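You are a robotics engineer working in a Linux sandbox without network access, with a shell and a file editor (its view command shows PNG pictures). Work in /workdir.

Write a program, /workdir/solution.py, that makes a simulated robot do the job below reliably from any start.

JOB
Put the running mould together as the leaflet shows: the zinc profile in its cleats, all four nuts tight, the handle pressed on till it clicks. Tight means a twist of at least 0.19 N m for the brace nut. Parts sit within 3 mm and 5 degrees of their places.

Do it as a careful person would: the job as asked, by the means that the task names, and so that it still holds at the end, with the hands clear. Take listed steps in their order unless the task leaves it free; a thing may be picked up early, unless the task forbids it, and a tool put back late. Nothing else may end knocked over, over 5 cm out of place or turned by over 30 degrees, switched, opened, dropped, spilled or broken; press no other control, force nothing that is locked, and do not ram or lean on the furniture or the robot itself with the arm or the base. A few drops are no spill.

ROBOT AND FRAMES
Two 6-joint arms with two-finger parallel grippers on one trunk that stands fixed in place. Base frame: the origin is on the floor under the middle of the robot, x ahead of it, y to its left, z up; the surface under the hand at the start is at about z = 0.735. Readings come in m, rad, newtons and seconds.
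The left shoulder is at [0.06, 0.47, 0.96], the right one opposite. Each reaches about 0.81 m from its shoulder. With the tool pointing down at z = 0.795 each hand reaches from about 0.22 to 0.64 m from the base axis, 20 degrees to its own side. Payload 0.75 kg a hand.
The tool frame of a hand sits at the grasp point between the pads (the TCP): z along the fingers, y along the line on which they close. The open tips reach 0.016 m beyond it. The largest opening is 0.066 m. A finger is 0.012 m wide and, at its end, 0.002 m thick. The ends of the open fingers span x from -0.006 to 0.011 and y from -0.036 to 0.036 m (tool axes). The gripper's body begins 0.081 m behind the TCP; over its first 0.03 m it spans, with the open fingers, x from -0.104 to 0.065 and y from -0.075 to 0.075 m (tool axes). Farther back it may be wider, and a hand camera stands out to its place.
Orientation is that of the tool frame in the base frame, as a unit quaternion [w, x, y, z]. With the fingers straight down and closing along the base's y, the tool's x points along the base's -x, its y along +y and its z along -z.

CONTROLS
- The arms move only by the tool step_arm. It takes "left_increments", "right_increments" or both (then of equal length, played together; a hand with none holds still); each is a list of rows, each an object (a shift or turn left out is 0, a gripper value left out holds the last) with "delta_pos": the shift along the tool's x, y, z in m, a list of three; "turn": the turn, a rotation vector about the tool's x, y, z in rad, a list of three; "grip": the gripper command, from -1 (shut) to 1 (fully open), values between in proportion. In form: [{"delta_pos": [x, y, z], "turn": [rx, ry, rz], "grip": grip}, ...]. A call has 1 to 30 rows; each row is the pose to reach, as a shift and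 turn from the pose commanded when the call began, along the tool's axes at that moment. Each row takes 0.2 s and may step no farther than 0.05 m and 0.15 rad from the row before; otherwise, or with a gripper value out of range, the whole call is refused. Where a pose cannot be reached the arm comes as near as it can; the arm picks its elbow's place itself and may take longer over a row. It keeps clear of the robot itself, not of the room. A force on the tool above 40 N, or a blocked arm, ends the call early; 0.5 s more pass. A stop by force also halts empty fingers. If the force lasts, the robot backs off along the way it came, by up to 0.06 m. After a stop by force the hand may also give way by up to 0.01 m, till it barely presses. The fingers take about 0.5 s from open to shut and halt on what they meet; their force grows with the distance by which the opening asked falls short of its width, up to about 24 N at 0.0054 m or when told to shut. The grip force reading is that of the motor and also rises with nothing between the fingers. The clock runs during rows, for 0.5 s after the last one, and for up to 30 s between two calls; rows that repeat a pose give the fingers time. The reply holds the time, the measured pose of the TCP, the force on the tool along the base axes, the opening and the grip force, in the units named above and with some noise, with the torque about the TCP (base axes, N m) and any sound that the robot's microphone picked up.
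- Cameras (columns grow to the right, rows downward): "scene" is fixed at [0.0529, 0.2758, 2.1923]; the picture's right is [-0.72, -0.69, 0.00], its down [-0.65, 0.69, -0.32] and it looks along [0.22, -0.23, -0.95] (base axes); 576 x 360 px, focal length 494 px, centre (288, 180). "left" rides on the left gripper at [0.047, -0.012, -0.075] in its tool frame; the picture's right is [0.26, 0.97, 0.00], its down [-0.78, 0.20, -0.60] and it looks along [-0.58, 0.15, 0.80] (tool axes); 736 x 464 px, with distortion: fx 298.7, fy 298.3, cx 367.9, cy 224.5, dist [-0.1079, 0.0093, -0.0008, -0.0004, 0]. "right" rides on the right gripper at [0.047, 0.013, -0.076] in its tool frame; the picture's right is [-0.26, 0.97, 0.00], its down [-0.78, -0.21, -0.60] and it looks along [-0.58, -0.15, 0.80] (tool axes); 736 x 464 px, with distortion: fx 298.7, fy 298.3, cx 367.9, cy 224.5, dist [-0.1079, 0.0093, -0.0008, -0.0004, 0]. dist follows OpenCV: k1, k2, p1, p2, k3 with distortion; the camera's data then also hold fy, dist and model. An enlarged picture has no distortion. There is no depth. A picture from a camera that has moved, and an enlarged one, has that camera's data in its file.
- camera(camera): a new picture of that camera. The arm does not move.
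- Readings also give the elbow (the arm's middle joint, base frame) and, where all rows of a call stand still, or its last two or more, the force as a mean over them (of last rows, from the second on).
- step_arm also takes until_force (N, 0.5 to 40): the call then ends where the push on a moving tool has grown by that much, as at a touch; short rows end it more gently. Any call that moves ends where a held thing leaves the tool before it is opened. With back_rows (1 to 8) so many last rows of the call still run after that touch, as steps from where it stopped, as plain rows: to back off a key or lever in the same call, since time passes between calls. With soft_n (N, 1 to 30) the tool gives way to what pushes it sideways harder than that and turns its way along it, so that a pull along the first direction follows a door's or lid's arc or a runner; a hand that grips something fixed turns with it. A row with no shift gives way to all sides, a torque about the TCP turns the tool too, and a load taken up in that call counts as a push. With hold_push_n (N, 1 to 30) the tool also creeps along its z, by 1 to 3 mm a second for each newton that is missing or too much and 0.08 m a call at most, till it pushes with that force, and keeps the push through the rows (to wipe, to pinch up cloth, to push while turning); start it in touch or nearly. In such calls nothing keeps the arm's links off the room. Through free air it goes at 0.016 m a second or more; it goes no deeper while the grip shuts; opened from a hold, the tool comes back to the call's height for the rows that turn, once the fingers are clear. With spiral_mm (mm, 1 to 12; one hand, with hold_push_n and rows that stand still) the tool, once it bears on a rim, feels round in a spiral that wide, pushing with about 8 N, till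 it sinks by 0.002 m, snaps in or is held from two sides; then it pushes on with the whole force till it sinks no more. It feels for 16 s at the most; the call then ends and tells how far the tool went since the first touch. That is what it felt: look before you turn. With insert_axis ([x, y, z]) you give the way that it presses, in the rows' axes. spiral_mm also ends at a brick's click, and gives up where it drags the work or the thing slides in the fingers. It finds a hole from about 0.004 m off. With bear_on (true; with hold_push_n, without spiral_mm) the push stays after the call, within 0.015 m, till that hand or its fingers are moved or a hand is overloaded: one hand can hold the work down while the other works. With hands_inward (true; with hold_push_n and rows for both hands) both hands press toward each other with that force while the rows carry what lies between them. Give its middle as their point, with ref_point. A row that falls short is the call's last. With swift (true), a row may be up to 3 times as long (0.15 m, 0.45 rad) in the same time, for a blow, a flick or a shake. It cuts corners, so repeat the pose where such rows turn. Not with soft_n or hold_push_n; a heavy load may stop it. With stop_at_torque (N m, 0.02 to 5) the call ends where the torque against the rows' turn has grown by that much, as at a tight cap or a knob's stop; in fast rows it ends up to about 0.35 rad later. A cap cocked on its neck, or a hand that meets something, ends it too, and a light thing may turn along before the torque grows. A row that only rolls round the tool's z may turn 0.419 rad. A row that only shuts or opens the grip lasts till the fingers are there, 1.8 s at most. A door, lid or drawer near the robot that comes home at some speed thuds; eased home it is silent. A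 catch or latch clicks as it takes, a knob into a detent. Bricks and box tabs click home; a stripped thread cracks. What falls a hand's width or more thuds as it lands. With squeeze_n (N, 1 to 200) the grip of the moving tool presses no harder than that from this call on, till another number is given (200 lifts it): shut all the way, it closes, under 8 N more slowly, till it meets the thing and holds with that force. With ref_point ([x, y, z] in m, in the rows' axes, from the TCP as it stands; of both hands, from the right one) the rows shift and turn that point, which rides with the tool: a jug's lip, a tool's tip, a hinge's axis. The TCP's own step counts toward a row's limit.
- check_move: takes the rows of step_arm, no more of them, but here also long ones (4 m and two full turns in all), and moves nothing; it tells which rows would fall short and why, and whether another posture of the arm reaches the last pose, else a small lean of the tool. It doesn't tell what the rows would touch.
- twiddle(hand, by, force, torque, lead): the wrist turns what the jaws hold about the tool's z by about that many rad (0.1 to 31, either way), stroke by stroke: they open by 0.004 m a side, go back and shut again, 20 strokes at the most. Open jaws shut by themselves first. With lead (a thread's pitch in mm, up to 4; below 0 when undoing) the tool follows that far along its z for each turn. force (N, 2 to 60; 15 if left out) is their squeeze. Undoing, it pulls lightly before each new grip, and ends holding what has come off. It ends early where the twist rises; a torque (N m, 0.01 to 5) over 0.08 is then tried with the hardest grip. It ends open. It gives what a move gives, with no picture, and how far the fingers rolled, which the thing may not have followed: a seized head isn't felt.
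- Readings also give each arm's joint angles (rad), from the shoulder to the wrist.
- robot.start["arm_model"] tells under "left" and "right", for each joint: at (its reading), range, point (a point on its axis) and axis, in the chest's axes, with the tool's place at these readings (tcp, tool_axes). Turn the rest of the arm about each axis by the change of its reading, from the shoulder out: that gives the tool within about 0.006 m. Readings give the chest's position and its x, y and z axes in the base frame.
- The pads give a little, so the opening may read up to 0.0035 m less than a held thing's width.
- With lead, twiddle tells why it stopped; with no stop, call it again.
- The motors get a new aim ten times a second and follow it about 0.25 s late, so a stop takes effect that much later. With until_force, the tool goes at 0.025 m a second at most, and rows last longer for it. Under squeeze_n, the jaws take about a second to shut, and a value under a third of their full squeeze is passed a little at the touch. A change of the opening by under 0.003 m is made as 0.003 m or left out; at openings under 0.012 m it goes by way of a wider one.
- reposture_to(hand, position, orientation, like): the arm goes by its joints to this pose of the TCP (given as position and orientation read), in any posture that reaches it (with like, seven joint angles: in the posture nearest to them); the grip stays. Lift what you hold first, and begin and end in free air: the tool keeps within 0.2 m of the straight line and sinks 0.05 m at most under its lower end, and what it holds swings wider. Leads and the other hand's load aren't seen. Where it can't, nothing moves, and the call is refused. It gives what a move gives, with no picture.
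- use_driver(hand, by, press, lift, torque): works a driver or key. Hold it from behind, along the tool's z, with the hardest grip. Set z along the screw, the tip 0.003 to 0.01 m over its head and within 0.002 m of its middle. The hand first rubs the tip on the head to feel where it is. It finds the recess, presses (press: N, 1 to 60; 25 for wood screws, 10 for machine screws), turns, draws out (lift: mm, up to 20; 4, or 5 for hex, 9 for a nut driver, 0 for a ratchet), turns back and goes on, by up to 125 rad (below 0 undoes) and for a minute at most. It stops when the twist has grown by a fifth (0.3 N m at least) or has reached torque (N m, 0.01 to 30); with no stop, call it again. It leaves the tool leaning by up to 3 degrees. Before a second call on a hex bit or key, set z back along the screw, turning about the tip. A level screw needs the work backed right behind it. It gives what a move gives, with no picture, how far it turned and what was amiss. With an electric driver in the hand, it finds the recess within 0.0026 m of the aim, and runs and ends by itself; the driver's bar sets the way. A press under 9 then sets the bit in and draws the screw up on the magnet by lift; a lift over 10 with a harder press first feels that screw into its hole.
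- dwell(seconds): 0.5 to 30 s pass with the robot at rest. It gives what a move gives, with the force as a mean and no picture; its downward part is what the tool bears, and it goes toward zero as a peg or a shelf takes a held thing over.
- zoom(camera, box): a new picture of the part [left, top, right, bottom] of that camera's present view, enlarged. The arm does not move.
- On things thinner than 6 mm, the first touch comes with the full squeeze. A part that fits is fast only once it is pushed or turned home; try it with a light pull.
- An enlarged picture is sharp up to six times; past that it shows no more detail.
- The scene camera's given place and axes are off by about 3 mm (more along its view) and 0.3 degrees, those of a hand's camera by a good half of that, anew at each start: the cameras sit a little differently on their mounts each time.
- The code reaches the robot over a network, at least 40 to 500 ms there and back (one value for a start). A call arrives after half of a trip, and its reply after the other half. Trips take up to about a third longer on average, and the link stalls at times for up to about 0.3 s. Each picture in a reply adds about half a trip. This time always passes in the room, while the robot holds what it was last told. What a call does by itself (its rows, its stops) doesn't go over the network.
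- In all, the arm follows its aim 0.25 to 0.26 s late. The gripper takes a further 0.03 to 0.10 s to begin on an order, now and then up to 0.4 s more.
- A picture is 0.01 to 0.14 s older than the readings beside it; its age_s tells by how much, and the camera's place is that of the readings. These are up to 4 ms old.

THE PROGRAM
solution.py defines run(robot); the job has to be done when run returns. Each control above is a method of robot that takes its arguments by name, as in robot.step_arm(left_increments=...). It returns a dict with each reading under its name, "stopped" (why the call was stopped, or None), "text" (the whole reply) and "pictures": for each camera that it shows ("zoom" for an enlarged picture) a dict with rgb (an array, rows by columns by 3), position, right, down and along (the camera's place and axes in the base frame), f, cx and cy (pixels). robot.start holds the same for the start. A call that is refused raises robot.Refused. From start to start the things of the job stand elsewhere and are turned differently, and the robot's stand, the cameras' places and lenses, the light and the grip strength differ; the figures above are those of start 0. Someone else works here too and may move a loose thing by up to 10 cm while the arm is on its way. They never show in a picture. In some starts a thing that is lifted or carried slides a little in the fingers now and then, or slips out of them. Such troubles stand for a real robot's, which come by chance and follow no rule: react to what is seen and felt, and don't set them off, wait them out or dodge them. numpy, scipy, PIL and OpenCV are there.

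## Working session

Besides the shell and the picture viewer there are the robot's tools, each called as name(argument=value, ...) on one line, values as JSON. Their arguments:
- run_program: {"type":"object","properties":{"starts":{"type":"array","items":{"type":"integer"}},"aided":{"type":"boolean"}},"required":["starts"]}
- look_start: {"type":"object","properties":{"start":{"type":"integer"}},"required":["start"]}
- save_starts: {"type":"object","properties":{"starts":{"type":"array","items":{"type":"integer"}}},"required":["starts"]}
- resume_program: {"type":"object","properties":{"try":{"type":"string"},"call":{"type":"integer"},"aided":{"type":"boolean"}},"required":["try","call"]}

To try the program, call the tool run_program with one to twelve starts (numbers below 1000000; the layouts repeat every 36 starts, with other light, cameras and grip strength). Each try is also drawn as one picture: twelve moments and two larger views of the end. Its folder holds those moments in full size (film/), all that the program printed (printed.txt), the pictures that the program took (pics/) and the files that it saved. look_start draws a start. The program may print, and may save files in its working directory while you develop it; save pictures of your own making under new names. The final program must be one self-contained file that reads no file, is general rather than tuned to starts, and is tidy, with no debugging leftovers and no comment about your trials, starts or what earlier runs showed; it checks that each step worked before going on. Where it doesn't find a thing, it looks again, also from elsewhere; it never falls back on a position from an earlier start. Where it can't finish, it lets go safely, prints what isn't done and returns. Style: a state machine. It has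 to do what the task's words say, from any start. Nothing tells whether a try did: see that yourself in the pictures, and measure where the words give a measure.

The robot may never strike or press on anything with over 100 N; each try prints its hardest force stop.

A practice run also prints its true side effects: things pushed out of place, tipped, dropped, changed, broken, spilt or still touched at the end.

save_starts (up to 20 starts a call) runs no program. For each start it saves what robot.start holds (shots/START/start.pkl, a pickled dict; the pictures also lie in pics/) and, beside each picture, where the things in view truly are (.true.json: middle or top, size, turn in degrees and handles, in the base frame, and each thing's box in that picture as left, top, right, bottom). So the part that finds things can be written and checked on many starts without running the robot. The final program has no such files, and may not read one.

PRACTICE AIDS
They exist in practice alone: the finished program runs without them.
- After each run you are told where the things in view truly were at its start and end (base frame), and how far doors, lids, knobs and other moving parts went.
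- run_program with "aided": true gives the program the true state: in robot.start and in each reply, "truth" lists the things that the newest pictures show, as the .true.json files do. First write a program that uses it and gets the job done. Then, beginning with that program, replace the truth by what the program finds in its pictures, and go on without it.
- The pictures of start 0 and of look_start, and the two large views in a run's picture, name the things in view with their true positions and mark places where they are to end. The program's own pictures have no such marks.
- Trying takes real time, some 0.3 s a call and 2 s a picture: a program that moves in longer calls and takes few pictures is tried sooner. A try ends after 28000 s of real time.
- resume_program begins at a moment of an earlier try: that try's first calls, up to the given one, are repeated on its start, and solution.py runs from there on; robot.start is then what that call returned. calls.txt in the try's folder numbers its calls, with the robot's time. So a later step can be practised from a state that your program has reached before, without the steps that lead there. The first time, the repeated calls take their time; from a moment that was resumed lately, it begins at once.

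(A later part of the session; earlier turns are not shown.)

```bash
cd /workdir && cat src/f_space.py src/g_eyes.py
```

```text
# ---------------------------------------------------------------- free space and paths

def skin(solids, spacing):
    """Points on the pieces' surfaces, about spacing mm apart."""
    points = []
    for a, b, c in np.concatenate([solid.triangles for solid in solids]):
        steps = np.linspace(0, 1, int(max(norm(b - a), norm(c - a)) / (spacing * MM) * 1.5) + 2)
        u, v = (w.reshape(-1, 1) for w in np.meshgrid(steps, steps))
        points.append((a + u * (b - a) + v * (c - a))[(u + v)[:, 0] < 1.001])
    points = np.concatenate([solid.corners for solid in solids] + points)
    return points[np.unique(np.round(points / (spacing * MM)), axis=0, return_index=True)[1]]


FINGER_SKIN = {side: np.concatenate([skin(FINGERS[side][:1], 5), skin(FINGERS[side][1:], 10)]) for side in (-1, 1)}
PALM_SKIN = np.concatenate([skin(PALM[:2] + [CAMERA_CASE], 11), skin(PALM[2:], 30)])
FOREARM_SKIN = skin([FOREARM], 35)
TRUNK = ([box((-300, 110), (-330, 330), (0, 1000), 'black', True)], pose())


def gaps(points, bodies, standing=True, far=0.04):
    """Least distance, up to 'far', of each set of points from the bodies. Standing bodies reach down to the floor."""
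    flat = points.reshape(-1, 3)
    gap = np.full(len(flat), far)

    def beyond(subset, corners):
        low, high = corners.min(0) - standing * Z, corners.max(0)
        distance = np.maximum(low - flat[subset], flat[subset] - high).max(1)
        return subset[distance < gap[subset]], distance[distance < gap[subset]]

    for solids, T in bodies:
        pieces = [carry(T, solid.corners) for solid in solids]
        top = max(corners[:, 2].max() for corners in pieces)
        near = beyond(np.flatnonzero(flat[:, 2] < top + far), np.concatenate(pieces))[0]
        for solid, corners in zip(solids, pieces):
            subset, distance = beyond(near, corners)
            if len(subset):
                planes = solid.planes @ inv(T)
                planes = planes[(planes[:, 2] > -0.3) | (not standing)]
                distance = np.maximum(distance, (flat[subset] @ planes[:, :3].T + planes[:, 3]).max(1))
                gap[subset] = np.minimum(gap[subset], distance)
    return gap.reshape(points.shape[:-1]).min(-1)


class Space:
    """Tells where a hand has room, and takes it there."""

    def __init__(self, rig, scene):
        self.rig, self.scene = rig, scene

    def obstacles(self, without=()):
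        return [TRUNK] + [part.body for part in self.scene.parts if part.known and not part.held and part not in without]

    def room(self, arm, q, width, obstacles, load=None, far=0.04):
        """The arm's least distance, up to 'far', from the obstacles at each of these sets of joint angles."""
        fingers = np.concatenate([FINGER_SKIN[side] + side * width / 2 * Y for side in (-1, 1)])
        fingers = fingers if load is None else np.concatenate([fingers, load])
        result = []
        for first in range(0, len(q), 200):
            some = q[first:first + 200]
            tool, forearm = arm.tool_at(some), arm.frames(some)[2]
            bulk = np.concatenate([carry(tool, PALM_SKIN), carry(forearm, FOREARM_SKIN)], 1)
            result.append(np.minimum(gaps(carry(tool, fingers), obstacles, far=far),
                                     gaps(bulk, obstacles, far=far) - 5 * MM))
        return np.concatenate(result) if result else np.zeros(0)

    def apart(self, arm, q, other_q=None):
        """The arm's least distance from the other arm at each of these sets of joint angles."""
        other = self.rig.other(arm)
        other_q = other.q if other_q is None else other_q
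        tool = other.tool_at(other_q)
        bodies = [(FINGERS[side], tool @ shift(side * OPEN / 2 * Y)) for side in (-1, 1)]
        bodies += [(PALM + [CAMERA_CASE], tool), ([FOREARM], other.frames(other_q)[2])]
        bodies += [(other.load.solids, tool @ other.load.local)] if other.load else []
        points = np.concatenate([PALM_SKIN] + [FINGER_SKIN[side][::4] + side * OPEN / 2 * Y for side in (-1, 1)])
        points = np.concatenate([carry(arm.tool_at(q), points), carry(arm.frames(q)[2], FOREARM_SKIN)], 1)
        return gaps(points, bodies, standing=False)

    @staticmethod
    def raised(arm, q, rise):
        """Joint angles that lift the tool by rise, and draw it towards the shoulder as far as the reach demands."""
        T = shift(rise * Z) @ arm.tool_at(q)
        inward = unit((arm.shoulder - T[:3, 3] + T[:3, 2] * WRIST_TO_TOOL) * (1, 1, 0))
        q = arm.joints_for(shift(np.outer(np.arange(0, 0.2, 0.002), inward)) @ T, q)
        q = q[np.argmax(np.nan_to_num(q[:, 2]) >= LOWEST[2])]
        return np.clip(q, LOWEST - 0.05, HIGHEST + 0.05)

    @staticmethod
    def bridged(stops):
        """The same stops, with two more wherever the wrist passes through straight, so that it does so alone."""
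        result = stops[:1]
        for a, b in zip(stops, stops[1:]):
            if a[4] * b[4] < 0:
                middle = a + (b - a) * a[4] / (a[4] - b[4])
                result += [middle + np.sign(end[4]) * STRAIGHT * np.eye(6)[4] for end in (a, b)]
            result.append(b)
        return np.array(result)

    def route(self, arm, goal):
        """The lowest way to these joint angles that is well clear of everything."""
        ends = arm.tool_at(np.array([arm.q, goal]))
        load = carry(arm.load.local, skin(arm.load.solids, 10)) if arm.load else None
        obstacles, best = self.obstacles(), (-np.inf, None)
        for height in (None, 0.88, 0.93, 0.98, 1.03, 1.08):
            stops = [] if height is None else [self.raised(arm, q, max(height - T[2, 3], 0)) for q, T in zip((arm.q, goal), ends)]
            if np.isnan(stops).any():
                continue
            stops = self.bridged([arm.q] + stops + [goal])
            way = np.concatenate([np.linspace(a, b, int(np.abs(b - a).max() / 0.04) + 2) for a, b in zip(stops, stops[1:])])
            room = np.minimum(self.room(arm, way, arm.width, obstacles, load), self.apart(arm, way))
            strayed = norm(arm.tool_at(way)[:, None, :2, 3] - ends[:, :2, 3])
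            wanted = np.clip(np.minimum(room[[0, -1]] + 0.3 * strayed - 2 * MM, 0.022).min(1), -1, 1)
            best = max(best, ((room - wanted).min(), list(stops[1:])), key=lambda choice: choice[0])
            if best[0] >= 0:
                break
        if best[0] < -0.014:
            raise Failed('no free way for the %s hand' % arm.side)
        return best[1]

    def travel(self, arm, goal, width=None):
        """Takes the hand through free air to these joint angles."""
        for _ in range(3):
            arm.sync()
            arm.sag = SAG
            reply = arm.follow(self.route(arm, goal), 0.025 if arm.load else 0.04, width)
            if not reply['stopped'] and np.abs(arm.q - goal).max() < 0.06:
                return
            arm.synced = False
        raise Failed('the %s hand did not get to its place' % arm.side)

    def park(self, but=None):
        """Takes the empty hands out of the way, the one that is nearer to its rest first."""
        for arm in sorted(self.rig.arms, key=lambda arm: norm(arm.tool[:3, 3] - arm.tool_at(HOME)[:3, 3])):
            if arm is not but and not arm.load and np.abs(arm.q - HOME).max() > 0.1:
                self.travel(arm, HOME)



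# ---------------------------------------------------------------- looking

BOARD_TOP = 0.744
BOARD_HALF = np.array([0.1795, 0.45])
SEEN = 0.45  # the share of a part's edges that has to be found
FLAT = sigmas((1, 1, 0.02), (0.01, 0.01, 0.6))
# Where the large parts stand in the kit, on the board: x, y and z in mm, and the heading in degrees.
KIT = {'slipper': (-5.5, 70, 0, 0), 'stock': (89.6, -251, 0, 0), 'zinc': (4.6, -295.7, 0, 0),
       'long brace': (94.6, 300.5, 8, 91), 'short brace': (34.6, 300.5, 8, 88)}
# Views of the board's left half: the point in mm, the distance in m, and slant, bearing and lean in degrees.
SURVEY = [((20, 220), 0.47, 10, 35, 0), ((-90, 70), 0.34, 15, 10, 15), ((130, 110), 0.36, 35, -30, -10),
          ((130, 400), 0.33, 25, 50, 0), ((-90, 430), 0.30, 0, -25, 15), ((-110, 260), 0.30, 5, 85, -15),
          ((120, 270), 0.28, 45, 0, 12), ((-20, 90), 0.30, 25, -70, 0)]


def attitude(bearing, tilt, lean=0.0):
    """The tool turned to a bearing, then tilted with its camera underneath, then leant sideways."""
    return spin(Z, bearing) @ spin(Y, -np.asarray(tilt)) @ spin(X, lean) @ DOWN


def bearing_of(way):
    return np.arctan2(way[..., 1], way[..., 0])


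class Eyes:
    """Points the hand cameras, and keeps the scene up to date with what they see."""

    def __init__(self, rig, scene, space):
        self.rig, self.scene, self.space = rig, scene, space
        self.board = scene.named('board')

    def viewpoint(self, arm, point, distance, slant, bearing, lean=0.0, sight=13 * DEG, clear=None, others=()):
        """Joint angles for a view of the point that is as near to the one described as reach and room allow.

        The line of sight slants from the vertical, and passes the fingers at the angle 'sight' to the tool's axis.
        With 'clear', nothing farther than that from the point may block it.
        'Others' are joint angles that the other arm is going to have.
        """
        scale, tilted, turned = combinations((1, 0.85, 0.7, 1.2, 1.45), np.arange(-30, 31, 10) * DEG,
                                             np.arange(-90, 91, 15) * DEG)
        T = attitude(bearing_of(point - arm.shoulder) + bearing + turned, slant - sight + tilted, lean)
        T = shift(point) @ T @ shift(-arm.lens_place - np.outer(scale * distance, (-np.sin(sight), 0, np.cos(sight))))
        q = arm.joints_for(T)
        usable, obstacles = arm.margin(q) > 0.1, self.space.obstacles()
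        if clear is not None:
            ways = unit(carry(T, arm.lens_place) - point)
            bodies = obstacles + self.rig.other(arm).bodies()
            for start in point + 0.008 * np.array([X, -X, Y, -Y]):
                usable &= np.isinf(cast(bodies, start, ways, clear)[0])
        order = np.argsort(2 * np.abs(np.log(scale)) + 2 * np.abs(tilted) + 1.5 * np.abs(turned) + (q[:, 4] < 0))
        q = q[order[usable[order]]]
        for first in range(0, len(q), 12):
            some = q[first:first + 12]
            rooms = [self.space.apart(arm, some, other) for other in [self.rig.other(arm).q, *others]]
            free = np.min(rooms + [self.space.room(arm, some, OPEN, obstacles)], 0) > 0.025
            if free.any():
                return some[free][0]
        return None

    def picture(self, arm, point=None, radius=0.03):
        return self.rig.photograph(arm) if point is None else self.rig.enlarge(arm, point, radius)

    def look(self, arm, point=None, radius=0.03):
        """Fits the scene to a new picture, enlarged if a point is given."""
        picture = self.picture(arm, point, radius)
        return picture, self.scene.absorb(picture)

    def sees(self, look, part, spread, pivot=None):
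        """Whether the look shows the part; None if it is out of view. It may have strayed by many spreads."""
        picture, shares = look
        if shares.get(part) is None or shares[part] >= SEEN:
            return shares.get(part) and True
        covariance = self.scene.covariance.copy()
        for scale in (3, 8):
            part.loosen(scale * spread, pivot)
            if (self.scene.fit(picture, part, SEEN + 0.1) or 0) >= SEEN + 0.1:
                return True
        self.scene.covariance = covariance
        return False

    def watch_from_side(self, arm, point, others):
        """Points the other hand's camera at the place where this arm works. Gives that hand, if it has a view."""
        other = self.rig.other(arm)
        q = None if other.load else self.viewpoint(other, point, 0.3, 65 * DEG, 0, clear=0.025, others=others)
        if q is None:
            return None
        self.space.travel(other, q)
        self.look(other)
        return other

    def views(self, point, distance, angles):
        """Takes the nearer hand to views of the point, one for each slant and bearing, and yields that hand."""
        arm = self.rig.left if point[1] > 0 else self.rig.right
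        for slant, bearing in angles:
            for arm in (arm, self.rig.other(arm)):
                other = self.rig.other(arm)
                if not other.load and np.abs(other.q - HOME).max() > 0.1:
                    self.space.travel(other, HOME)
                q = self.viewpoint(arm, point, distance, slant * DEG, bearing * DEG, clear=0.03)
                if q is not None:
                    self.space.travel(arm, q)
                    yield arm
                    break

    # ------------------------------------------------------------ how things rest

    def ground(self, points):
        """Height of the board or the table under these points."""
        local = carry(inv(self.board.world), points)
        return self.board.place[2] - 9 * MM * np.any(np.abs(local[..., :2]) > BOARD_HALF, -1)

    def rested(self, part, T):
        """These poses of a part, lowered or raised until it lies on the board or the table."""
        corners = carry(T, part.corners)
        return shift(np.multiply.outer((self.ground(corners) - corners[..., 2]).max(-1), Z)) @ T

    def settled(self, part, T):
        """The pose that a part comes to rest in when it is let go in pose T."""
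        return self.rested(part, levelled(T) if angle_between(T[:3, 2], Z) < 45 * DEG else T)

    # ------------------------------------------------------------ finding things

    def find_board(self, picture):
        """Slides a drawing of the board and its large parts over the picture until their colours agree."""
        board, camera = self.board, picture.pose[:3, 3]
        board.local, board.known = shift((0.45, 0, BOARD_TOP)), True
        grid = combinations(np.arange(-0.19, 0.25, 0.012), np.arange(-0.52, 0.52, 0.012), [0]).T
        rays = unit(carry(board.world, grid) - camera)
        depth, colour, _ = cast([part.body for part in self.scene.parts if part.known], camera, rays)
        met = np.isfinite(depth)
        points, colour = carry(inv(board.world), camera + rays[met] * depth[met, None]), tinted(colour[met])
        x, y, yaw = combinations(np.arange(0.25, 0.66, 0.012), np.arange(-0.24, 0.25, 0.012),
                                 np.arange(-12, 13, 6) * DEG)
        poses = shift(np.c_[x, y, np.full(len(x), BOARD_TOP)]) @ spin(Z, yaw)
        cells = combinations(np.arange(2, picture.size[0], 4), np.arange(2, picture.size[1], 4)).T
        free = np.isinf(cast(picture.arm.bodies(), camera, picture.rays(cells))[0]).reshape(picture.size // 4).T
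        scores = []
        for some in np.array_split(poses, 100):
            uv = picture.pixels(carry(inv(picture.pose) @ some, points))
            weight = cv2.remap(np.float32(free), np.float32(uv / 4), None, cv2.INTER_NEAREST)[..., None]
            seen, expected = (v - np.sum(v * weight, 1, keepdims=True) / (weight.sum(1, keepdims=True) + 1)
                              for v in (tinted(np.log(picture.sample(uv, 2))), colour))
            both, first, second = (np.sum(v * weight, (1, 2)) for v in (seen * expected, seen ** 2, expected ** 2))
            scores.append(both / np.sqrt(first * second + 1e3))
        board.attach(None, poses[np.argmax(np.concatenate(scores))], sigmas((25, 25, 1), (0.02, 0.02, 3)))
        board.known = (self.scene.fit(picture, board, 0.4) or 0) >= 0.4
        return board.known

    def locate_board(self):
        """Finds the board, and with it the large parts in their places in the kit."""
        for name, (x, y, z, yaw) in KIT.items():
            part = self.scene.named(name)
            part.attach(self.board, shift(np.array([x, y, z]) * MM) @ spin(Z, yaw * DEG),
                        sigmas((2, 2, 0.05), (0.03, 1 if name == 'zinc' else 0.03, 1.5)))
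            part.known = True
        for bearing, arm in itertools.product((35, 0, 70), self.rig.arms):
            self.space.park()
            point = np.array([0.43, -0.12 * arm.sign, BOARD_TOP])
            self.space.travel(arm, self.viewpoint(arm, point, 0.5, 10 * DEG, -arm.sign * bearing * DEG, sight=22 * DEG))
            picture = self.rig.photograph(arm)
            if self.find_board(picture):
                self.scene.absorb(picture)
                return
        raise Failed('the board is not to be seen')

    def survey(self, turn=0):
        """Pictures of the whole table from both hands. They also teach the scene the arms' errors."""
        pictures = []
        for arm in self.rig.arms:
            self.space.travel(self.rig.other(arm), HOME, OPEN)
            for (x, y), distance, slant, bearing, lean in SURVEY:
                point = carry(self.board.world, np.array([x, -arm.sign * y, 0]) * MM)
                q = self.viewpoint(arm, point, distance, slant * DEG, -arm.sign * (bearing + turn) * DEG,
                                   -arm.sign * lean * DEG, 22 * DEG)
                if q is not None:
                    self.space.travel(arm, q, OPEN)
                    pictures.append(self.look(arm)[0].pin(self.board))
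        return pictures

    def look_around(self, point, distance, angles):
        return [self.look(arm)[0].pin(self.board) for arm in self.views(point, distance, angles)]

    def colour_votes(self, pictures, points):
        """How clearly the pictures show each small part's colour at these points, and how many show them at all."""
        votes, views = np.zeros((3, len(points))), np.zeros(len(points))
        for picture in pictures:
            eye, bodies = picture.pose[:3, 3], self.scene.bodies(picture)
            uv, to = picture.project(points), points - eye
            k = np.flatnonzero(picture.inside(uv) & (angle_between(to, picture.pose[:3, 2]) < 1.1) & (norm(to) < 0.7))
            k = k[cast(bodies, eye, unit(to[k]))[0] > norm(to[k])]
            grid = combinations(np.arange(10, picture.size[0], 30), np.arange(10, picture.size[1], 30)).T
            bare = norm(cast(bodies, eye, picture.rays(grid))[1] - np.log(np.add(COLOURS['board'], 12))) < 0.01
            if len(k) and bare.sum() > 5:
                board = np.median(picture.sample(grid[None, bare], 1)[0], 0)
                colour = np.log(picture.sample(uv[None, k], 1)[0] / board)
                red, blue = colour[:, 0] - colour[:, 1], colour[:, 2] - colour[:, 1]
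                warmth, handle = red + 0.4 * blue, np.clip((red - 0.55) / 0.15, 0, 1)
                votes[:, k] += [np.clip((-warmth - 0.05) / 0.05, 0, 1),
                                np.clip((warmth - 0.07) / 0.06, 0, 1) * (1 - handle) * (blue < -0.5 * red), handle]
                views[k] += 1
        return dict(zip(('nut', 'pillar', 'handle'), votes / (views + 0.6))), views

    def candidates(self, pictures):
        """Spots where small parts may lie, the likeliest first, and the points of the table that no picture shows."""
        xs, ys = np.arange(-0.2, 0.27, 0.004), np.arange(-0.54, 0.54, 0.004)
        points = carry(self.board.world, combinations(xs, ys, [0]).T)
        points[:, 2] = self.ground(points) + 10 * MM
        votes, views = self.colour_votes(pictures, points)
        spots = []
        for kind, vote in votes.items():
            vote = cv2.GaussianBlur(vote.reshape(len(xs), len(ys)), (0, 0), 1.3).ravel()
            for _ in range(12):
                peak, distance = vote.max(), norm(points[:, :2] - points[vote.argmax(), :2])
                if peak < 0.15:
                    break
                blob = (distance < (0.045 if kind == 'pillar' else 0.018)) & (vote > 0.75 * peak)
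                spot = np.average(points[blob], 0, vote[blob])
                spots.append((peak, kind, spot))
                vote[(distance < 0.02) | blob | (norm(points - spot) < 0.02)] = 0
        return [(kind, spot) for _, kind, spot in sorted(spots, key=lambda entry: -entry[0])], points[views == 0]

    def recognise(self, part, pictures, spot):
        """Finds how a round part lies near the spot. Tries its usual posture first, then all the others."""
        usual = [(81, a) for a in range(0, 360, 15)] if part.kind == 'handle' else [(0, 0)]
        every = [(tilt, a) for tilt in range(0, 91 if part.kind == 'pillar' else 181, 15)
                 for a in np.linspace(0, 360, int(23 * np.sin(tilt * DEG)) + 1, endpoint=False)]
        reach = 0.021 if part.kind == 'pillar' else 0.015
        moves = shift(spot + combinations(*[np.arange(-reach, reach + MM, 0.003)] * 2, [0]).T)
        best = (0, None)
        for postures, enough in ((usual, 0.72), (every, 0.5)):
            ranked = []
            for tilt, bearing in postures:
                poses = self.rested(part, moves @ spin(Z, bearing * DEG) @ spin(Y, tilt * DEG) @ shift(-part.middle))
                scores = np.zeros(len(poses))
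                for picture in pictures:
                    body = part.solids, poses[len(poses) // 2]
                    outline = Outline(picture, body, self.scene.bodies(picture, part), 70)
                    if len(outline) > 11:
                        scores += outline.scores(poses, 2 * MM * picture.focal[0] / norm(spot - picture.pose[:3, 3]))
                ranked.append((scores.max(), poses[scores.argmax()]))
            for _, T in sorted(ranked, key=lambda entry: -entry[0])[:5]:
                for spread in (sigmas((2, 2, 1), 5), sigmas(1, 3)):
                    part.move_to(self.board, T, spread)
                    shares = [self.scene.fit(picture, part, 0.3) for picture in pictures]
                    T = part.world
                best = max(best, (np.mean([s for s in shares if s is not None] or [0]), T), key=lambda entry: entry[0])
            if best[0] > enough:
                T = best[1]
                if angle_between(T[:3, 2], Z) < 7 * DEG and abs(T[2, 3] - self.ground(T[:3, 3])) < 3 * MM:
                    part.move_to(self.board, self.settled(part, T), sigmas((1, 1, 0.2), 0.2))
                else:
                    part.move_to(self.board, T, sigmas(1, 2))
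                return
        part.known = False

    def slide_to_fit(self, part, pictures, T, reach, turn):
        """Finds a large part that stands as in pose T, but up to reach away and turned by up to turn."""
        step, centre = max(0.005, part.radius / 25), carry(T, part.middle)
        x, y, yaw = combinations(*[np.arange(-reach, reach + MM, step)] * 2, np.arange(-turn, turn + MM, 5 * DEG))
        poses = shift(centre + np.c_[x, y, 0 * x]) @ spin(Z, yaw) @ shift(-centre) @ T
        best, hint, part.known = (0.6, None), part.world, False
        outlines = [Outline(picture, (part.solids, T), self.scene.bodies(picture), 400) for picture in pictures]
        outlines = sorted((outline for outline in outlines if len(outline) > 25), key=len, reverse=True)[:3]
        for outline in outlines:
            outline.keep(np.ones(len(outline)), 110)
            picture = outline.picture
            scores = outline.scores(poses, max(2, step * picture.focal[0] / norm(centre - picture.pose[:3, 3])))
            for _ in range(4):
                k = scores.argmax()
                part.move_to(self.board, poses[k], sigmas((4, 4, 0.1), (0.05, 0.05, 2.5)))
                shares = [self.scene.fit(other.picture, part) for other in [outline] + outlines][1:]
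                share = np.mean([s for s in shares if s is not None] or [0])
                best = max(best, (share, part.world), key=lambda entry: entry[0])
                scores[(np.hypot(x - x[k], y - y[k]) < 3 * step) & (np.abs(yaw - yaw[k]) < 12 * DEG)] = -1
            if best[0] > 0.8:
                break
        part.move_to(self.board, hint if best[1] is None else best[1], sigmas((2, 2, 0.1), (0.05, 0.05, 1)))
        part.known = best[1] is not None

    def missing(self):
        return [part for part in self.scene.parts if not part.known and part.kind != 'leaflet']

    def search(self, pictures):
        """Finds the missing parts that the pictures show. Gives the points of the table that they do not show."""
        for part in self.missing():
            if not part.round:
                level = levelled(part.world)
                for T, turn in ((level, 30 * DEG), (self.rested(part, level), 90 * DEG)):
                    if not part.known:
                        self.slide_to_fit(part, pictures, T, 0.12, turn)
        spots, unseen = self.candidates(pictures)
        for kind, spot in spots:
            parts = [part for part in self.missing() if part.kind == kind]
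            if parts and self.colour_votes(pictures, spot[None])[0][kind][0] > 0.1:
                closer = []
                for arm in self.views(spot, 0.22, ((30, 35), (50, -25))):
                    self.look(arm)
                    closer.append(self.rig.enlarge(arm, spot, 0.045).pin(self.board))
                self.recognise(parts[0], closer, spot)
        return unseen
```

```bash
cd /workdir && cat src/h_plans.py
```

```text
# ---------------------------------------------------------------- the leaflet

class Step:
    """A step of the leaflet, in mm: the part's keys go down onto anchors, which lie on other parts.

    The part first meets its seat 'lead' above it, is safely in 'bite' lower, and is let go 'stop' above it.
    It comes down 'bias' to the side, along the seat's x, where a wall is to guide it in.
    """

    def __init__(self, name, part, keys, anchors, lead, bite=4, stop=0, bias=0):
        self.name, self.part, self.keys = name, part, np.array(keys) * MM
        self.bases, self.anchors = [base for base, *_ in anchors], np.array([point for _, *point in anchors]) * MM
        self.lead, self.bite, self.stop, self.bias = np.array([lead, bite, stop, bias]) * MM
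        self.turns = np.arange(0, 360, 15 if len(keys) == 1 else 180 if 'brace' in part else 360) * DEG

    def seats(self, scene, mould=None):
        """The poses that the part may end in, as things stand or for one or many other poses of the mould."""
        frames = [scene.named(base).world if mould is None else mould for base in self.bases]
        anchors = np.array([carry(frame, point) for frame, point in zip(frames, self.anchors)])
        turn = bearing_of(anchors[-1] - anchors[0]) - bearing_of(self.keys[-1] - self.keys[0])
        turns = spin(Z, np.add.outer(turn, self.turns))
        return shift(anchors.mean(0))[..., None, :, :] @ turns @ shift(-self.keys.mean(0))


ZINC_KEYS = [(0, 60, 0), (0, -60, 0)]
ZINC_BACK = Step('the zinc profile in its stand', 'zinc', ZINC_KEYS,
                 [('board', 4.4, -235.7, 0), ('board', 4.4, -355.7, 0)], 18, stop=4)


def leaflet_steps():
    studs = {'far': ('slipper', 100, 0), 'near': ('slipper', -100, 0),
             'middle': ('stock', 0, -100), 'end': ('stock', 0, -158)}
    middle = [(0, 0, 0)]
    steps = [Step('the stock in the slipper\'s groove', 'stock', [(0, 26, 13), (0, -26, 13)],
                  [('slipper', 0, 26, 13), ('slipper', 0, -26, 13)], 10),
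             Step('the zinc profile in its cleats', 'zinc', ZINC_KEYS,
                  [('stock', -10.6, -40, 4), ('stock', -10.6, -160, 4)], 80, bite=7, stop=18, bias=-1.2)]
    steps += [Step('a pillar on the %s stud' % name, 'pillar', middle, [studs[name] + (23.6,)], 82)
              for name in ('far', 'near')]
    steps += [Step('the %s on its studs' % name, name, [(half, 0, 0), (-half, 0, 0)],
                   [studs[end] + (84.3,) for end in ends], 21.3)
              for name, half, ends in (('long brace', 93.5, ('near', 'end')), ('short brace', 70.7, ('far', 'middle')))]
    steps += [Step('a tight nut on the %s stud' % name, 'nut', middle, [place + (94.3,)], 11.3, bite=3, stop=6.3)
              for name, place in studs.items()]
    return steps + [Step('the handle pressed on its peg', 'handle', middle, [('stock', 0, 5.5, 84)], 12, 3, stop=5)]


# ---------------------------------------------------------------- grasps and plans

# For each kind of part: its width between the pads, and the points that they may close on, the best first.
HOLDS = {'slipper': (50, [(55, 0, 12), (-55, 0, 12), (70, 0, 12), (-70, 0, 12)]),
         'stock': (18, [(0, -64, 70), (0, -76, 72), (0, -88, 74)]),
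         'zinc': (2, [(0, -17, 73), (0, 17, 73), (0, -25, 73), (0, 25, 73)]),
         'brace': (22.4, [(0, 0, 7), (15, 0, 7), (-15, 0, 7)]),
         'pillar': (22, [(0, 0, 46), (0, 0, 15), (0, 0, 30.5)]),
         'nut': (25.5, [(0, 0, 10.5)]),
         'handle': (30.7, [(0, 0, 30)])}
DRAG_HOLDS = [(0, 26, 72)]
PRESS_POINTS = {'stock': (0, -20, 84), 'zinc': (0, 20, 79), 'brace': (0, 0, 10), 'pillar': (7, 0, 61),
                'handle': (0, 0, 41)}
RIGHTS_ITSELF = {'nut': 20 * DEG, 'pillar': 6 * DEG, 'handle': 9 * DEG}
PADS = np.array([(2.5, 0, 9), (2.5, 0, 12.5)]) * MM
LEEWAY = 8 * MM
MOULD = np.array([(x, y, z) for z in (0, 111) for x, y in
                  ((-125, -25), (-125, 25), (-17, 42), (17, 42), (125, 25), (125, -25), (17, -182), (-17, -182))]) * MM
RELAY, HOPELESS = 3.5, 50  # the costs of passing a part from hand to hand, and of a step that cannot be done
Plan = namedtuple('Plan', 'cost arm grasp goal index part purpose')


def span(part):
    return HOLDS[part.kind][0] * MM


def grasps(part, steepest=np.pi, holds=None):
    """Poses of the tool in the part's frame that close level, and the cost of each."""
    points, up = np.array(holds or HOLDS[part.kind][1]) * MM, part.world[2, :3]
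    if not part.round:
        bearings = np.array([90, -90] if part.kind in ('stock', 'zinc') else [0, 180]) * DEG
    elif abs(up[2]) > np.cos(10 * DEG):
        bearings = np.arange(0, 360, 15) * DEG
    else:
        bearings = bearing_of(up) + np.array([0, 180]) * DEG
    pitches = np.arange(-180, 180, 7.5) * DEG
    point, pad, bearing, pitch = combinations(range(len(points)), range(len(PADS)), bearings,
                                              pitches[np.abs(pitches) <= steepest])
    G = shift(points[point.astype(int)]) @ attitude(bearing, pitch) @ shift(-PADS[pad.astype(int)])
    downward = G[:, :3, 2] @ up < -0.2
    return G[downward], (0.1 * point + 0.15 * pad)[downward]


def distinct(G, cost, features, most):
    """The cheapest grasp for each set of features, the cheapest first."""
    order = np.argsort(cost)
    order = order[np.sort(np.unique(features[order].round(3), axis=0, return_index=True)[1])[:most]]
    return G[order], cost[order]


def envelope(places):
    """A body that holds the finished mould at all these places."""
    return [Solid(carry(np.array(places), MOULD).reshape(-1, 3) / MM, 'wood', True)], pose()


def cheapest(plans):
    return min(filter(None, plans), key=lambda plan: plan.cost, default=None)


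class Planner:
    """Chooses where the mould stands, what is moved next, by which arm and in which grasp."""

    def __init__(self, rig, scene, space, eyes):
        self.rig, self.scene, self.space, self.eyes = rig, scene, space, eyes
        self.board, self.slipper, self.stock = (scene.named(name) for name in ('board', 'slipper', 'stock'))
        self.barred = []

    def loose(self):
        return [part for part in self.scene.parts if part.known and part.kind in HOLDS and not part.step]

    def battens(self):
        return self.board.solids[2:], self.board.world

    def on_board(self, points, overhang):
        return np.all(np.abs(carry(inv(self.board.world), points)[..., :2]) < BOARD_HALF + overhang, (-1, -2))

    # ------------------------------------------------------------ one move

    @staticmethod
    def strain(arm, T, rise):
        """The cost of working at these poses of the tool and up to rise above them; infinite beyond reach."""
        low = arm.joints_for(T)
        high = arm.joints_for(shift(rise * Z) @ T, low)
        margin, slant = np.minimum(arm.margin(low), arm.margin(high)), angle_between(T[..., :3, 2], -Z)
        cost = 2 * np.maximum(0.2 - margin, 0) + 2.5 * np.maximum(1.25 - high[..., 2], 0) ** 2 + slant + slant ** 2
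        return np.where(margin > (-0.03 if arm.load else 0.03), cost, np.inf)

    def ease(self, arm, points, tilts=(0, 15, 30, 42)):
        """The strain of reaching out to these points with each of the tilts."""
        T = shift(points) @ attitude(bearing_of(points - arm.shoulder), np.array(tilts)[:, None] * DEG)
        return self.strain(arm, T, 0.025)

    def squeeze(self, arm, T, width, obstacles):
        """The cost of the room that the hand has at these poses of the tool; infinite if there is too little."""
        room = self.space.room(arm, arm.joints_for(T), width, obstacles, far=0.012)
        return np.where(room > (-1.5 if arm.load else 1.2) * MM, 120 * np.maximum(5 * MM - room, 0), np.inf)

    def picks(self, arm, part, obstacles, holds=None):
        """The grasps by which the arm holds the part or can pick it up, and their costs."""
        if part.held or arm.load:
            count = int(arm.load is part)
            return inv(part.local)[None][:count], np.zeros(count)
        G, cost = grasps(part, holds=holds)
        cost = cost + self.strain(arm, part.world @ G, 0.035)
        some = np.argsort(cost)[:min(np.isfinite(cost).sum(), 400)]
        G, cost = G[some], cost[some]
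        cost += self.squeeze(arm, part.world @ G, min(span(part) + 2 * LEEWAY, OPEN), obstacles)
        return G[np.isfinite(cost)], cost[np.isfinite(cost)]

    def pickable(self, part, obstacles):
        arms = sorted(self.rig.arms, key=lambda arm: norm(part.centre - arm.shoulder))
        return any(len(self.picks(arm, part, obstacles)[0]) for arm in arms)

    def landing(self, arm, part, G, cost, goals, rise, purpose, obstacles):
        """The best of the goals for the part, together with the best of the grasps, or None."""
        T = goals @ G[:, None]
        cost = cost + self.strain(arm, T, rise)
        order = np.argsort(cost, axis=None)[:min(np.isfinite(cost).sum(), 1500)]
        best = None
        for first in range(0, len(order), 30):
            rows, columns = np.unravel_index(order[first:first + 30], cost.shape)
            if best and cost[rows[0], columns[0]] > best.cost - 0.05:
                break
            total = cost[rows, columns] + self.squeeze(arm, T[rows, columns], span(part) + 10 * MM, obstacles)
            k = total.argmin()
            if total[k] < (best.cost if best else np.inf):
                best = Plan(total[k], arm, G[rows[k]], goals[columns[k]], columns[k], part, purpose)
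        return best

    def carriage(self, part, goals, rise, purpose, ghosts=()):
        """The best plan that takes the part to one of the goals in one go, or None. Ghosts are obstacles to come."""
        sliding, plans = purpose == 'slide', []
        along = [self.slipper] + [other for other in self.scene.parts if other.step] if sliding else [part]
        for arm in self.rig.arms:
            G, cost = self.picks(arm, part, self.space.obstacles() + list(ghosts), DRAG_HOLDS if sliding else None)
            if len(G):
                plans.append(self.landing(arm, part, G, cost[:, None], goals, rise, purpose, self.space.obstacles(along)))
        return cheapest(plans)

    def fitting(self, part, step, mould=None, ghosts=()):
        """The best plan that takes the part straight to its seat."""
        goals = shift(step.stop * Z) @ step.seats(self.scene, mould)
        return self.carriage(part, goals, step.lead - step.stop + 0.01, 'fit', ghosts)

    def upright(self, point, width, obstacles):
        """The best arm and pose for a tool that points straight down at the point."""
        T = shift(point) @ attitude(np.arange(0, 360, 15) * DEG, 0)
        choices = []
        for arm in self.rig.arms:
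            cost = self.strain(arm, T, 0.012)
            some = np.isfinite(cost)
            cost[some] += self.squeeze(arm, T[some], width, obstacles)
            cost += 0.02 * np.abs(np.nan_to_num(arm.joints_for(T)[:, 5]))
            choices.append((cost.min(), arm, T[cost.argmin()]))
        cost, arm, T = min(choices, key=lambda choice: choice[0])
        if np.isinf(cost):
            raise Failed('no hand reaches there from above')
        return arm, T

    # ------------------------------------------------------------ where the mould stands

    def effort(self, step, places):
        """The least strain of doing the step with the mould at each of these places."""
        part, seats = self.scene.named(step.part), step.seats(self.scene, places)
        efforts = [np.full(len(places), HOPELESS if part.known or part.round else 0)]
        for arm in self.rig.arms:
            if part.round:
                efforts.append(self.ease(arm, seats[:, 0, :3, 3] + (part.corners[:, 2].max() + step.stop) * Z, [0])[0])
                continue
            G, cost = self.picks(arm, part, self.space.obstacles([other for other in self.loose() if other.round]))
            if part.kind == 'brace':
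                relayed = grasps(part, 31 * DEG)[0]
                G, cost = np.concatenate([G, relayed]), np.r_[cost, np.full(len(relayed), RELAY)]
            if len(G):
                G, cost = distinct(G, cost, G[:, :3, :3].reshape(-1, 9), 40)
                efforts.append((cost + self.strain(arm, seats[:, :, None] @ G, step.lead + 0.01)).min((1, 2)))
        tried = [norm(places[:, :3, 3] - place) < 0.03 for other, place in self.barred if other is step]
        return np.min(efforts, 0) + 10 * sum(tried)

    def stations(self, steps, immovable):
        """Where the mould is to stand for each of the steps, so that all are in easy reach with few moves.

        The bare slipper can be lifted to any place; once the stock is in, the mould is only slid along the board.
        """
        bare, here = not self.stock.step, carry(inv(self.board.world), self.slipper.place)
        x, y = combinations(np.r_[here[0], np.arange(-0.07, 0.04, 0.02) if bare else []],
                            np.r_[here[1], np.arange(-0.2, 0.225, 0.015)])
        places = pose((self.board if bare else self.slipper).world[:3, :3], carry(self.board.world, np.c_[x, y, 0 * x]))
        places[0] = self.slipper.world
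        loose = [part for part in self.loose() if part is not self.slipper and not part.held]
        fixed = [self.battens()] + [part.body for part in loose if not part.round or part in immovable]

        def room(points):
            return gaps(carry(inv(places), points), [envelope([pose()])])

        free = room(np.concatenate([carry(T, skin(solids, 25)) for solids, T in fixed])) > 9 * MM
        free &= self.on_board(carry(places, MOULD), 0.03)
        crowding = np.where(free, sum(0.5 * (room(part.centre[None]) < 0.025) for part in loose if part.round), np.inf)

        def moves(part, holds):
            G = grasps(part, 46 * DEG, holds)[0]
            G = G[G[:, 1, 2] < 0.2][::2]
            strains = np.concatenate([self.strain(arm, places @ G[:, None], 0.035) for arm in self.rig.arms])
            return crowding + 0.5 * np.min([np.add.outer(strain, strain) for strain in strains], 0)

        stretch = np.sum(~free[1:] & (x[:, None] == x[1:]) & (y[:, None] > y[1:]) & (y[1:] != y[0]), 1)
        slides = np.where((x[:, None] == x) & (stretch[:, None] == stretch), 2 + moves(self.stock, DRAG_HOLDS), np.inf)
        np.fill_diagonal(slides, 0)
        value, choices = np.zeros(len(places)), []
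        for step in reversed(steps):
            transit = slides
            if step.part == 'stock':
                transit = 0.5 + 2 * self.slipper.ferried + moves(self.slipper, HOLDS['slipper'][1][:2])
                np.fill_diagonal(transit, crowding)
            total = transit + value + self.effort(step, places)
            value, choices = total.min(1), [total.argmin(1)] + choices
        return [places[k] for k in itertools.accumulate(choices, lambda k, choice: choice[k], initial=0)][1:]

    # ------------------------------------------------------------ setting parts down on the way

    def ferry(self, part, uses, keep_off):
        """A plan that stands the part on a free spot from which it can be fitted, or at least picked up again.

        The uses are the steps that it may serve for, each with the pose that the mould will then have.
        """
        ghosts = [envelope([mould for _, mould in uses])]
        bodies = [self.battens(), *keep_off] + self.space.obstacles([part, self.board])
        spots = combinations(np.arange(-0.16, 0.17, 0.02), np.arange(-0.43, 0.44, 0.02), [0]).T
        spots = carry(self.board.world, spots)
        spots = spots[gaps(spots[:, None] + 5 * MM * Z, bodies) > 0.035]
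        if part.world[2, 2] > 0.98 and not part.held:
            spots = spots[norm(spots - part.place) > 0.04]
        reach = {arm: self.ease(arm, spots + 0.02 * Z) for arm in self.rig.arms}
        seats = np.array([step.seats(self.scene, mould)[0, :3, 3] + (step.lead + 0.02) * Z for step, mould in uses])
        onward = np.min([(reach[arm][:, :, None] + self.ease(arm, seats)[:, None]).min(0) for arm in self.rig.arms], 0)
        onward = np.minimum(onward, 6).mean(1) + 2 * (1 - gaps(spots[:, None], ghosts + keep_off[1:], far=0.12) / 0.12)
        picks = {arm: self.picks(arm, part, self.space.obstacles()) for arm in self.rig.arms}
        start, fallback = (part.parent, part.local), None
        for _ in range(6):
            plan = cheapest(self.staging(arm, part, *picks[arm], spots, onward, reach[arm].min(0), bodies)
                            for arm in self.rig.arms)
            if plan is None:
                break
            part.parent, part.local = None, self.eyes.settled(part, plan.goal)
            direct = any(self.fitting(part, step, mould, ghosts) for step, mould in uses)
            if not direct and not fallback and self.pickable(part, self.space.obstacles() + ghosts):
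                fallback = plan
            part.parent, part.local = start
            if direct:
                return plan
            onward[norm((spots - carry(plan.goal, part.middle))[:, :2]) < 0.05] = np.inf
        return fallback

    def staging(self, arm, part, G, cost, spots, onward, reach, bodies):
        """The arm's best plan for setting the part down on one of the spots, as nearly upright as it can."""
        some = np.argsort(onward + reach)[:np.isfinite(onward + reach).sum()]
        if not len(G) or not len(some):
            return None
        count = 10 if part.round else 60
        some = np.r_[some[:count], some[count::len(some) // 12 + 1]]
        G, cost = distinct(G, cost, np.c_[G[:, 2], np.abs(G[:, 2, 0])], 40)
        up, tilts = part.world[2, :3], [0]
        if part.round and up[2] < np.cos(10 * DEG):
            tilts = np.r_[np.array([0, 0.5, 1]) * RIGHTS_ITSELF[part.kind], [np.pi / 2, 1.8] if up[2] < -0.4 else []]
        spot, turn, tilt = combinations(some, np.arange(0, 360, 20) * DEG, tilts)
        spot = spot.astype(int)
        goals = shift(spots[spot]) @ spin(Z, turn) @ spin(unit(np.cross(up, Z) + 1e-9 * X), tilt) @ shift(-part.middle)
        goals = self.eyes.rested(part, goals)
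        points = carry(goals, skin(part.solids, 20))
        clear = (gaps(points, bodies) > 0.015) & self.on_board(points, 0 if part.round else 0.02)
        cost = cost[:, None] + (onward[spot] + 1.5 * tilt)[clear]
        return self.landing(arm, part, G, cost, goals[clear], 0.025, 'ferry', self.space.obstacles([part]))

    # ------------------------------------------------------------ what comes next

    def next_move(self, steps):
        """The plan for what has to be moved next to get on with the first of these steps, or None."""
        immovable = []
        for _ in range(5):
            uses = list(zip(steps, self.stations(steps, immovable)))
            station, stuck = uses[0][1], len(immovable)
            moved = np.any(station != self.slipper.world)
            plan = self.make_room(uses, immovable) if moved or not self.stock.step else None
            if not plan and len(immovable) > stuck:
                continue
            plan = plan or (self.move_mould(station) if moved else self.advance(uses))
            if plan:
                return plan
            self.barred.append((steps[0], station[:3, 3]))
        return None

    def onward(self, part, steps):
        """A plan for a part that is in the hand already: to its seat if it can go there, or else out of the hand."""
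        barred = any(step is steps[0] and norm(place - self.slipper.place) < 0.01 for step, place in self.barred)
        plan = self.fitting(part, steps[0]) if part.name == steps[0].part and not barred else None
        return plan or self.put_away(part, steps)

    def put_away(self, part, steps):
        if part.kind == 'zinc':
            plan = self.fitting(part, ZINC_BACK)
            return plan and plan._replace(purpose='back')
        if part is self.slipper:
            x, y = combinations(np.arange(-0.05, 0.02, 0.02), np.arange(-0.1, 0.16, 0.02))
            goals = self.board.world @ shift(np.c_[x, y, 0 * x])
            clear = gaps(carry(goals, skin(part.solids, 15)), self.space.obstacles([self.board])) > 8 * MM
            return self.carriage(part, goals[clear], 0.025, 'ferry')
        return self.shelve(part, [(step, self.slipper.world) for step in steps])

    def sweep(self, uses):
        return envelope([mould for _, mould in uses] + ([self.slipper.world] if self.stock.step else []))

    def shelve(self, part, uses, apart_from=()):
        """A plan that sets the part down where the mould will leave it alone."""
        own = [use for use in uses if use[0].part == part.name]
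        if part.ferried >= 4 and not part.held:
            return None
        return self.ferry(part, own[:1] if own[0] is uses[0] else own, [self.sweep(uses), *apart_from])

    def make_room(self, uses, immovable):
        """A plan for a small part that lies in the mould's way, or that the mould would put out of reach."""
        for part in self.loose():
            if part.round and part not in immovable:
                ghost = envelope([mould for step, mould in uses if step.part == part.name])
                in_the_way = gaps(carry(part.world, part.corners)[None], [self.sweep(uses)])[0] < 8 * MM
                near = gaps(part.centre[None, None], [ghost], far=0.2)[0] < 0.15
                if in_the_way or (near and not self.pickable(part, self.space.obstacles() + [ghost])):
                    plan = self.shelve(part, uses)
                    if plan:
                        return plan
                    if in_the_way:
                        immovable.append(part)
        return None

    def move_mould(self, station):
        if self.stock.step:
            goal = shift(station[:3, 3] - self.slipper.place) @ self.stock.world
            return self.carriage(self.stock, goal[None], 0.025, 'slide')
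        return self.carriage(self.slipper, station[None], 0.025, 'ferry')

    def advance(self, uses):
        """A plan that fits the next part; or brings it nearer; or takes away what keeps the hand from it."""
        step = uses[0][0]
        parts = [part for part in self.loose() if part.name == step.part]
        plan = cheapest(self.fitting(part, step) for part in parts)
        if not plan and step.part not in ('stock', 'zinc'):
            plan = cheapest(self.shelve(part, uses) for part in parts)
        for part, other in itertools.product(parts, self.loose()):
            if not plan and other.round and other not in parts and norm(other.centre - part.centre) < 0.2:
                other.known = False
                blocks = self.fitting(part, step) or (part.kind not in ('stock', 'zinc') and self.shelve(part, uses))
                other.known = True
                plan = self.shelve(other, uses, [part.body]) if blocks else None
        return plan
```

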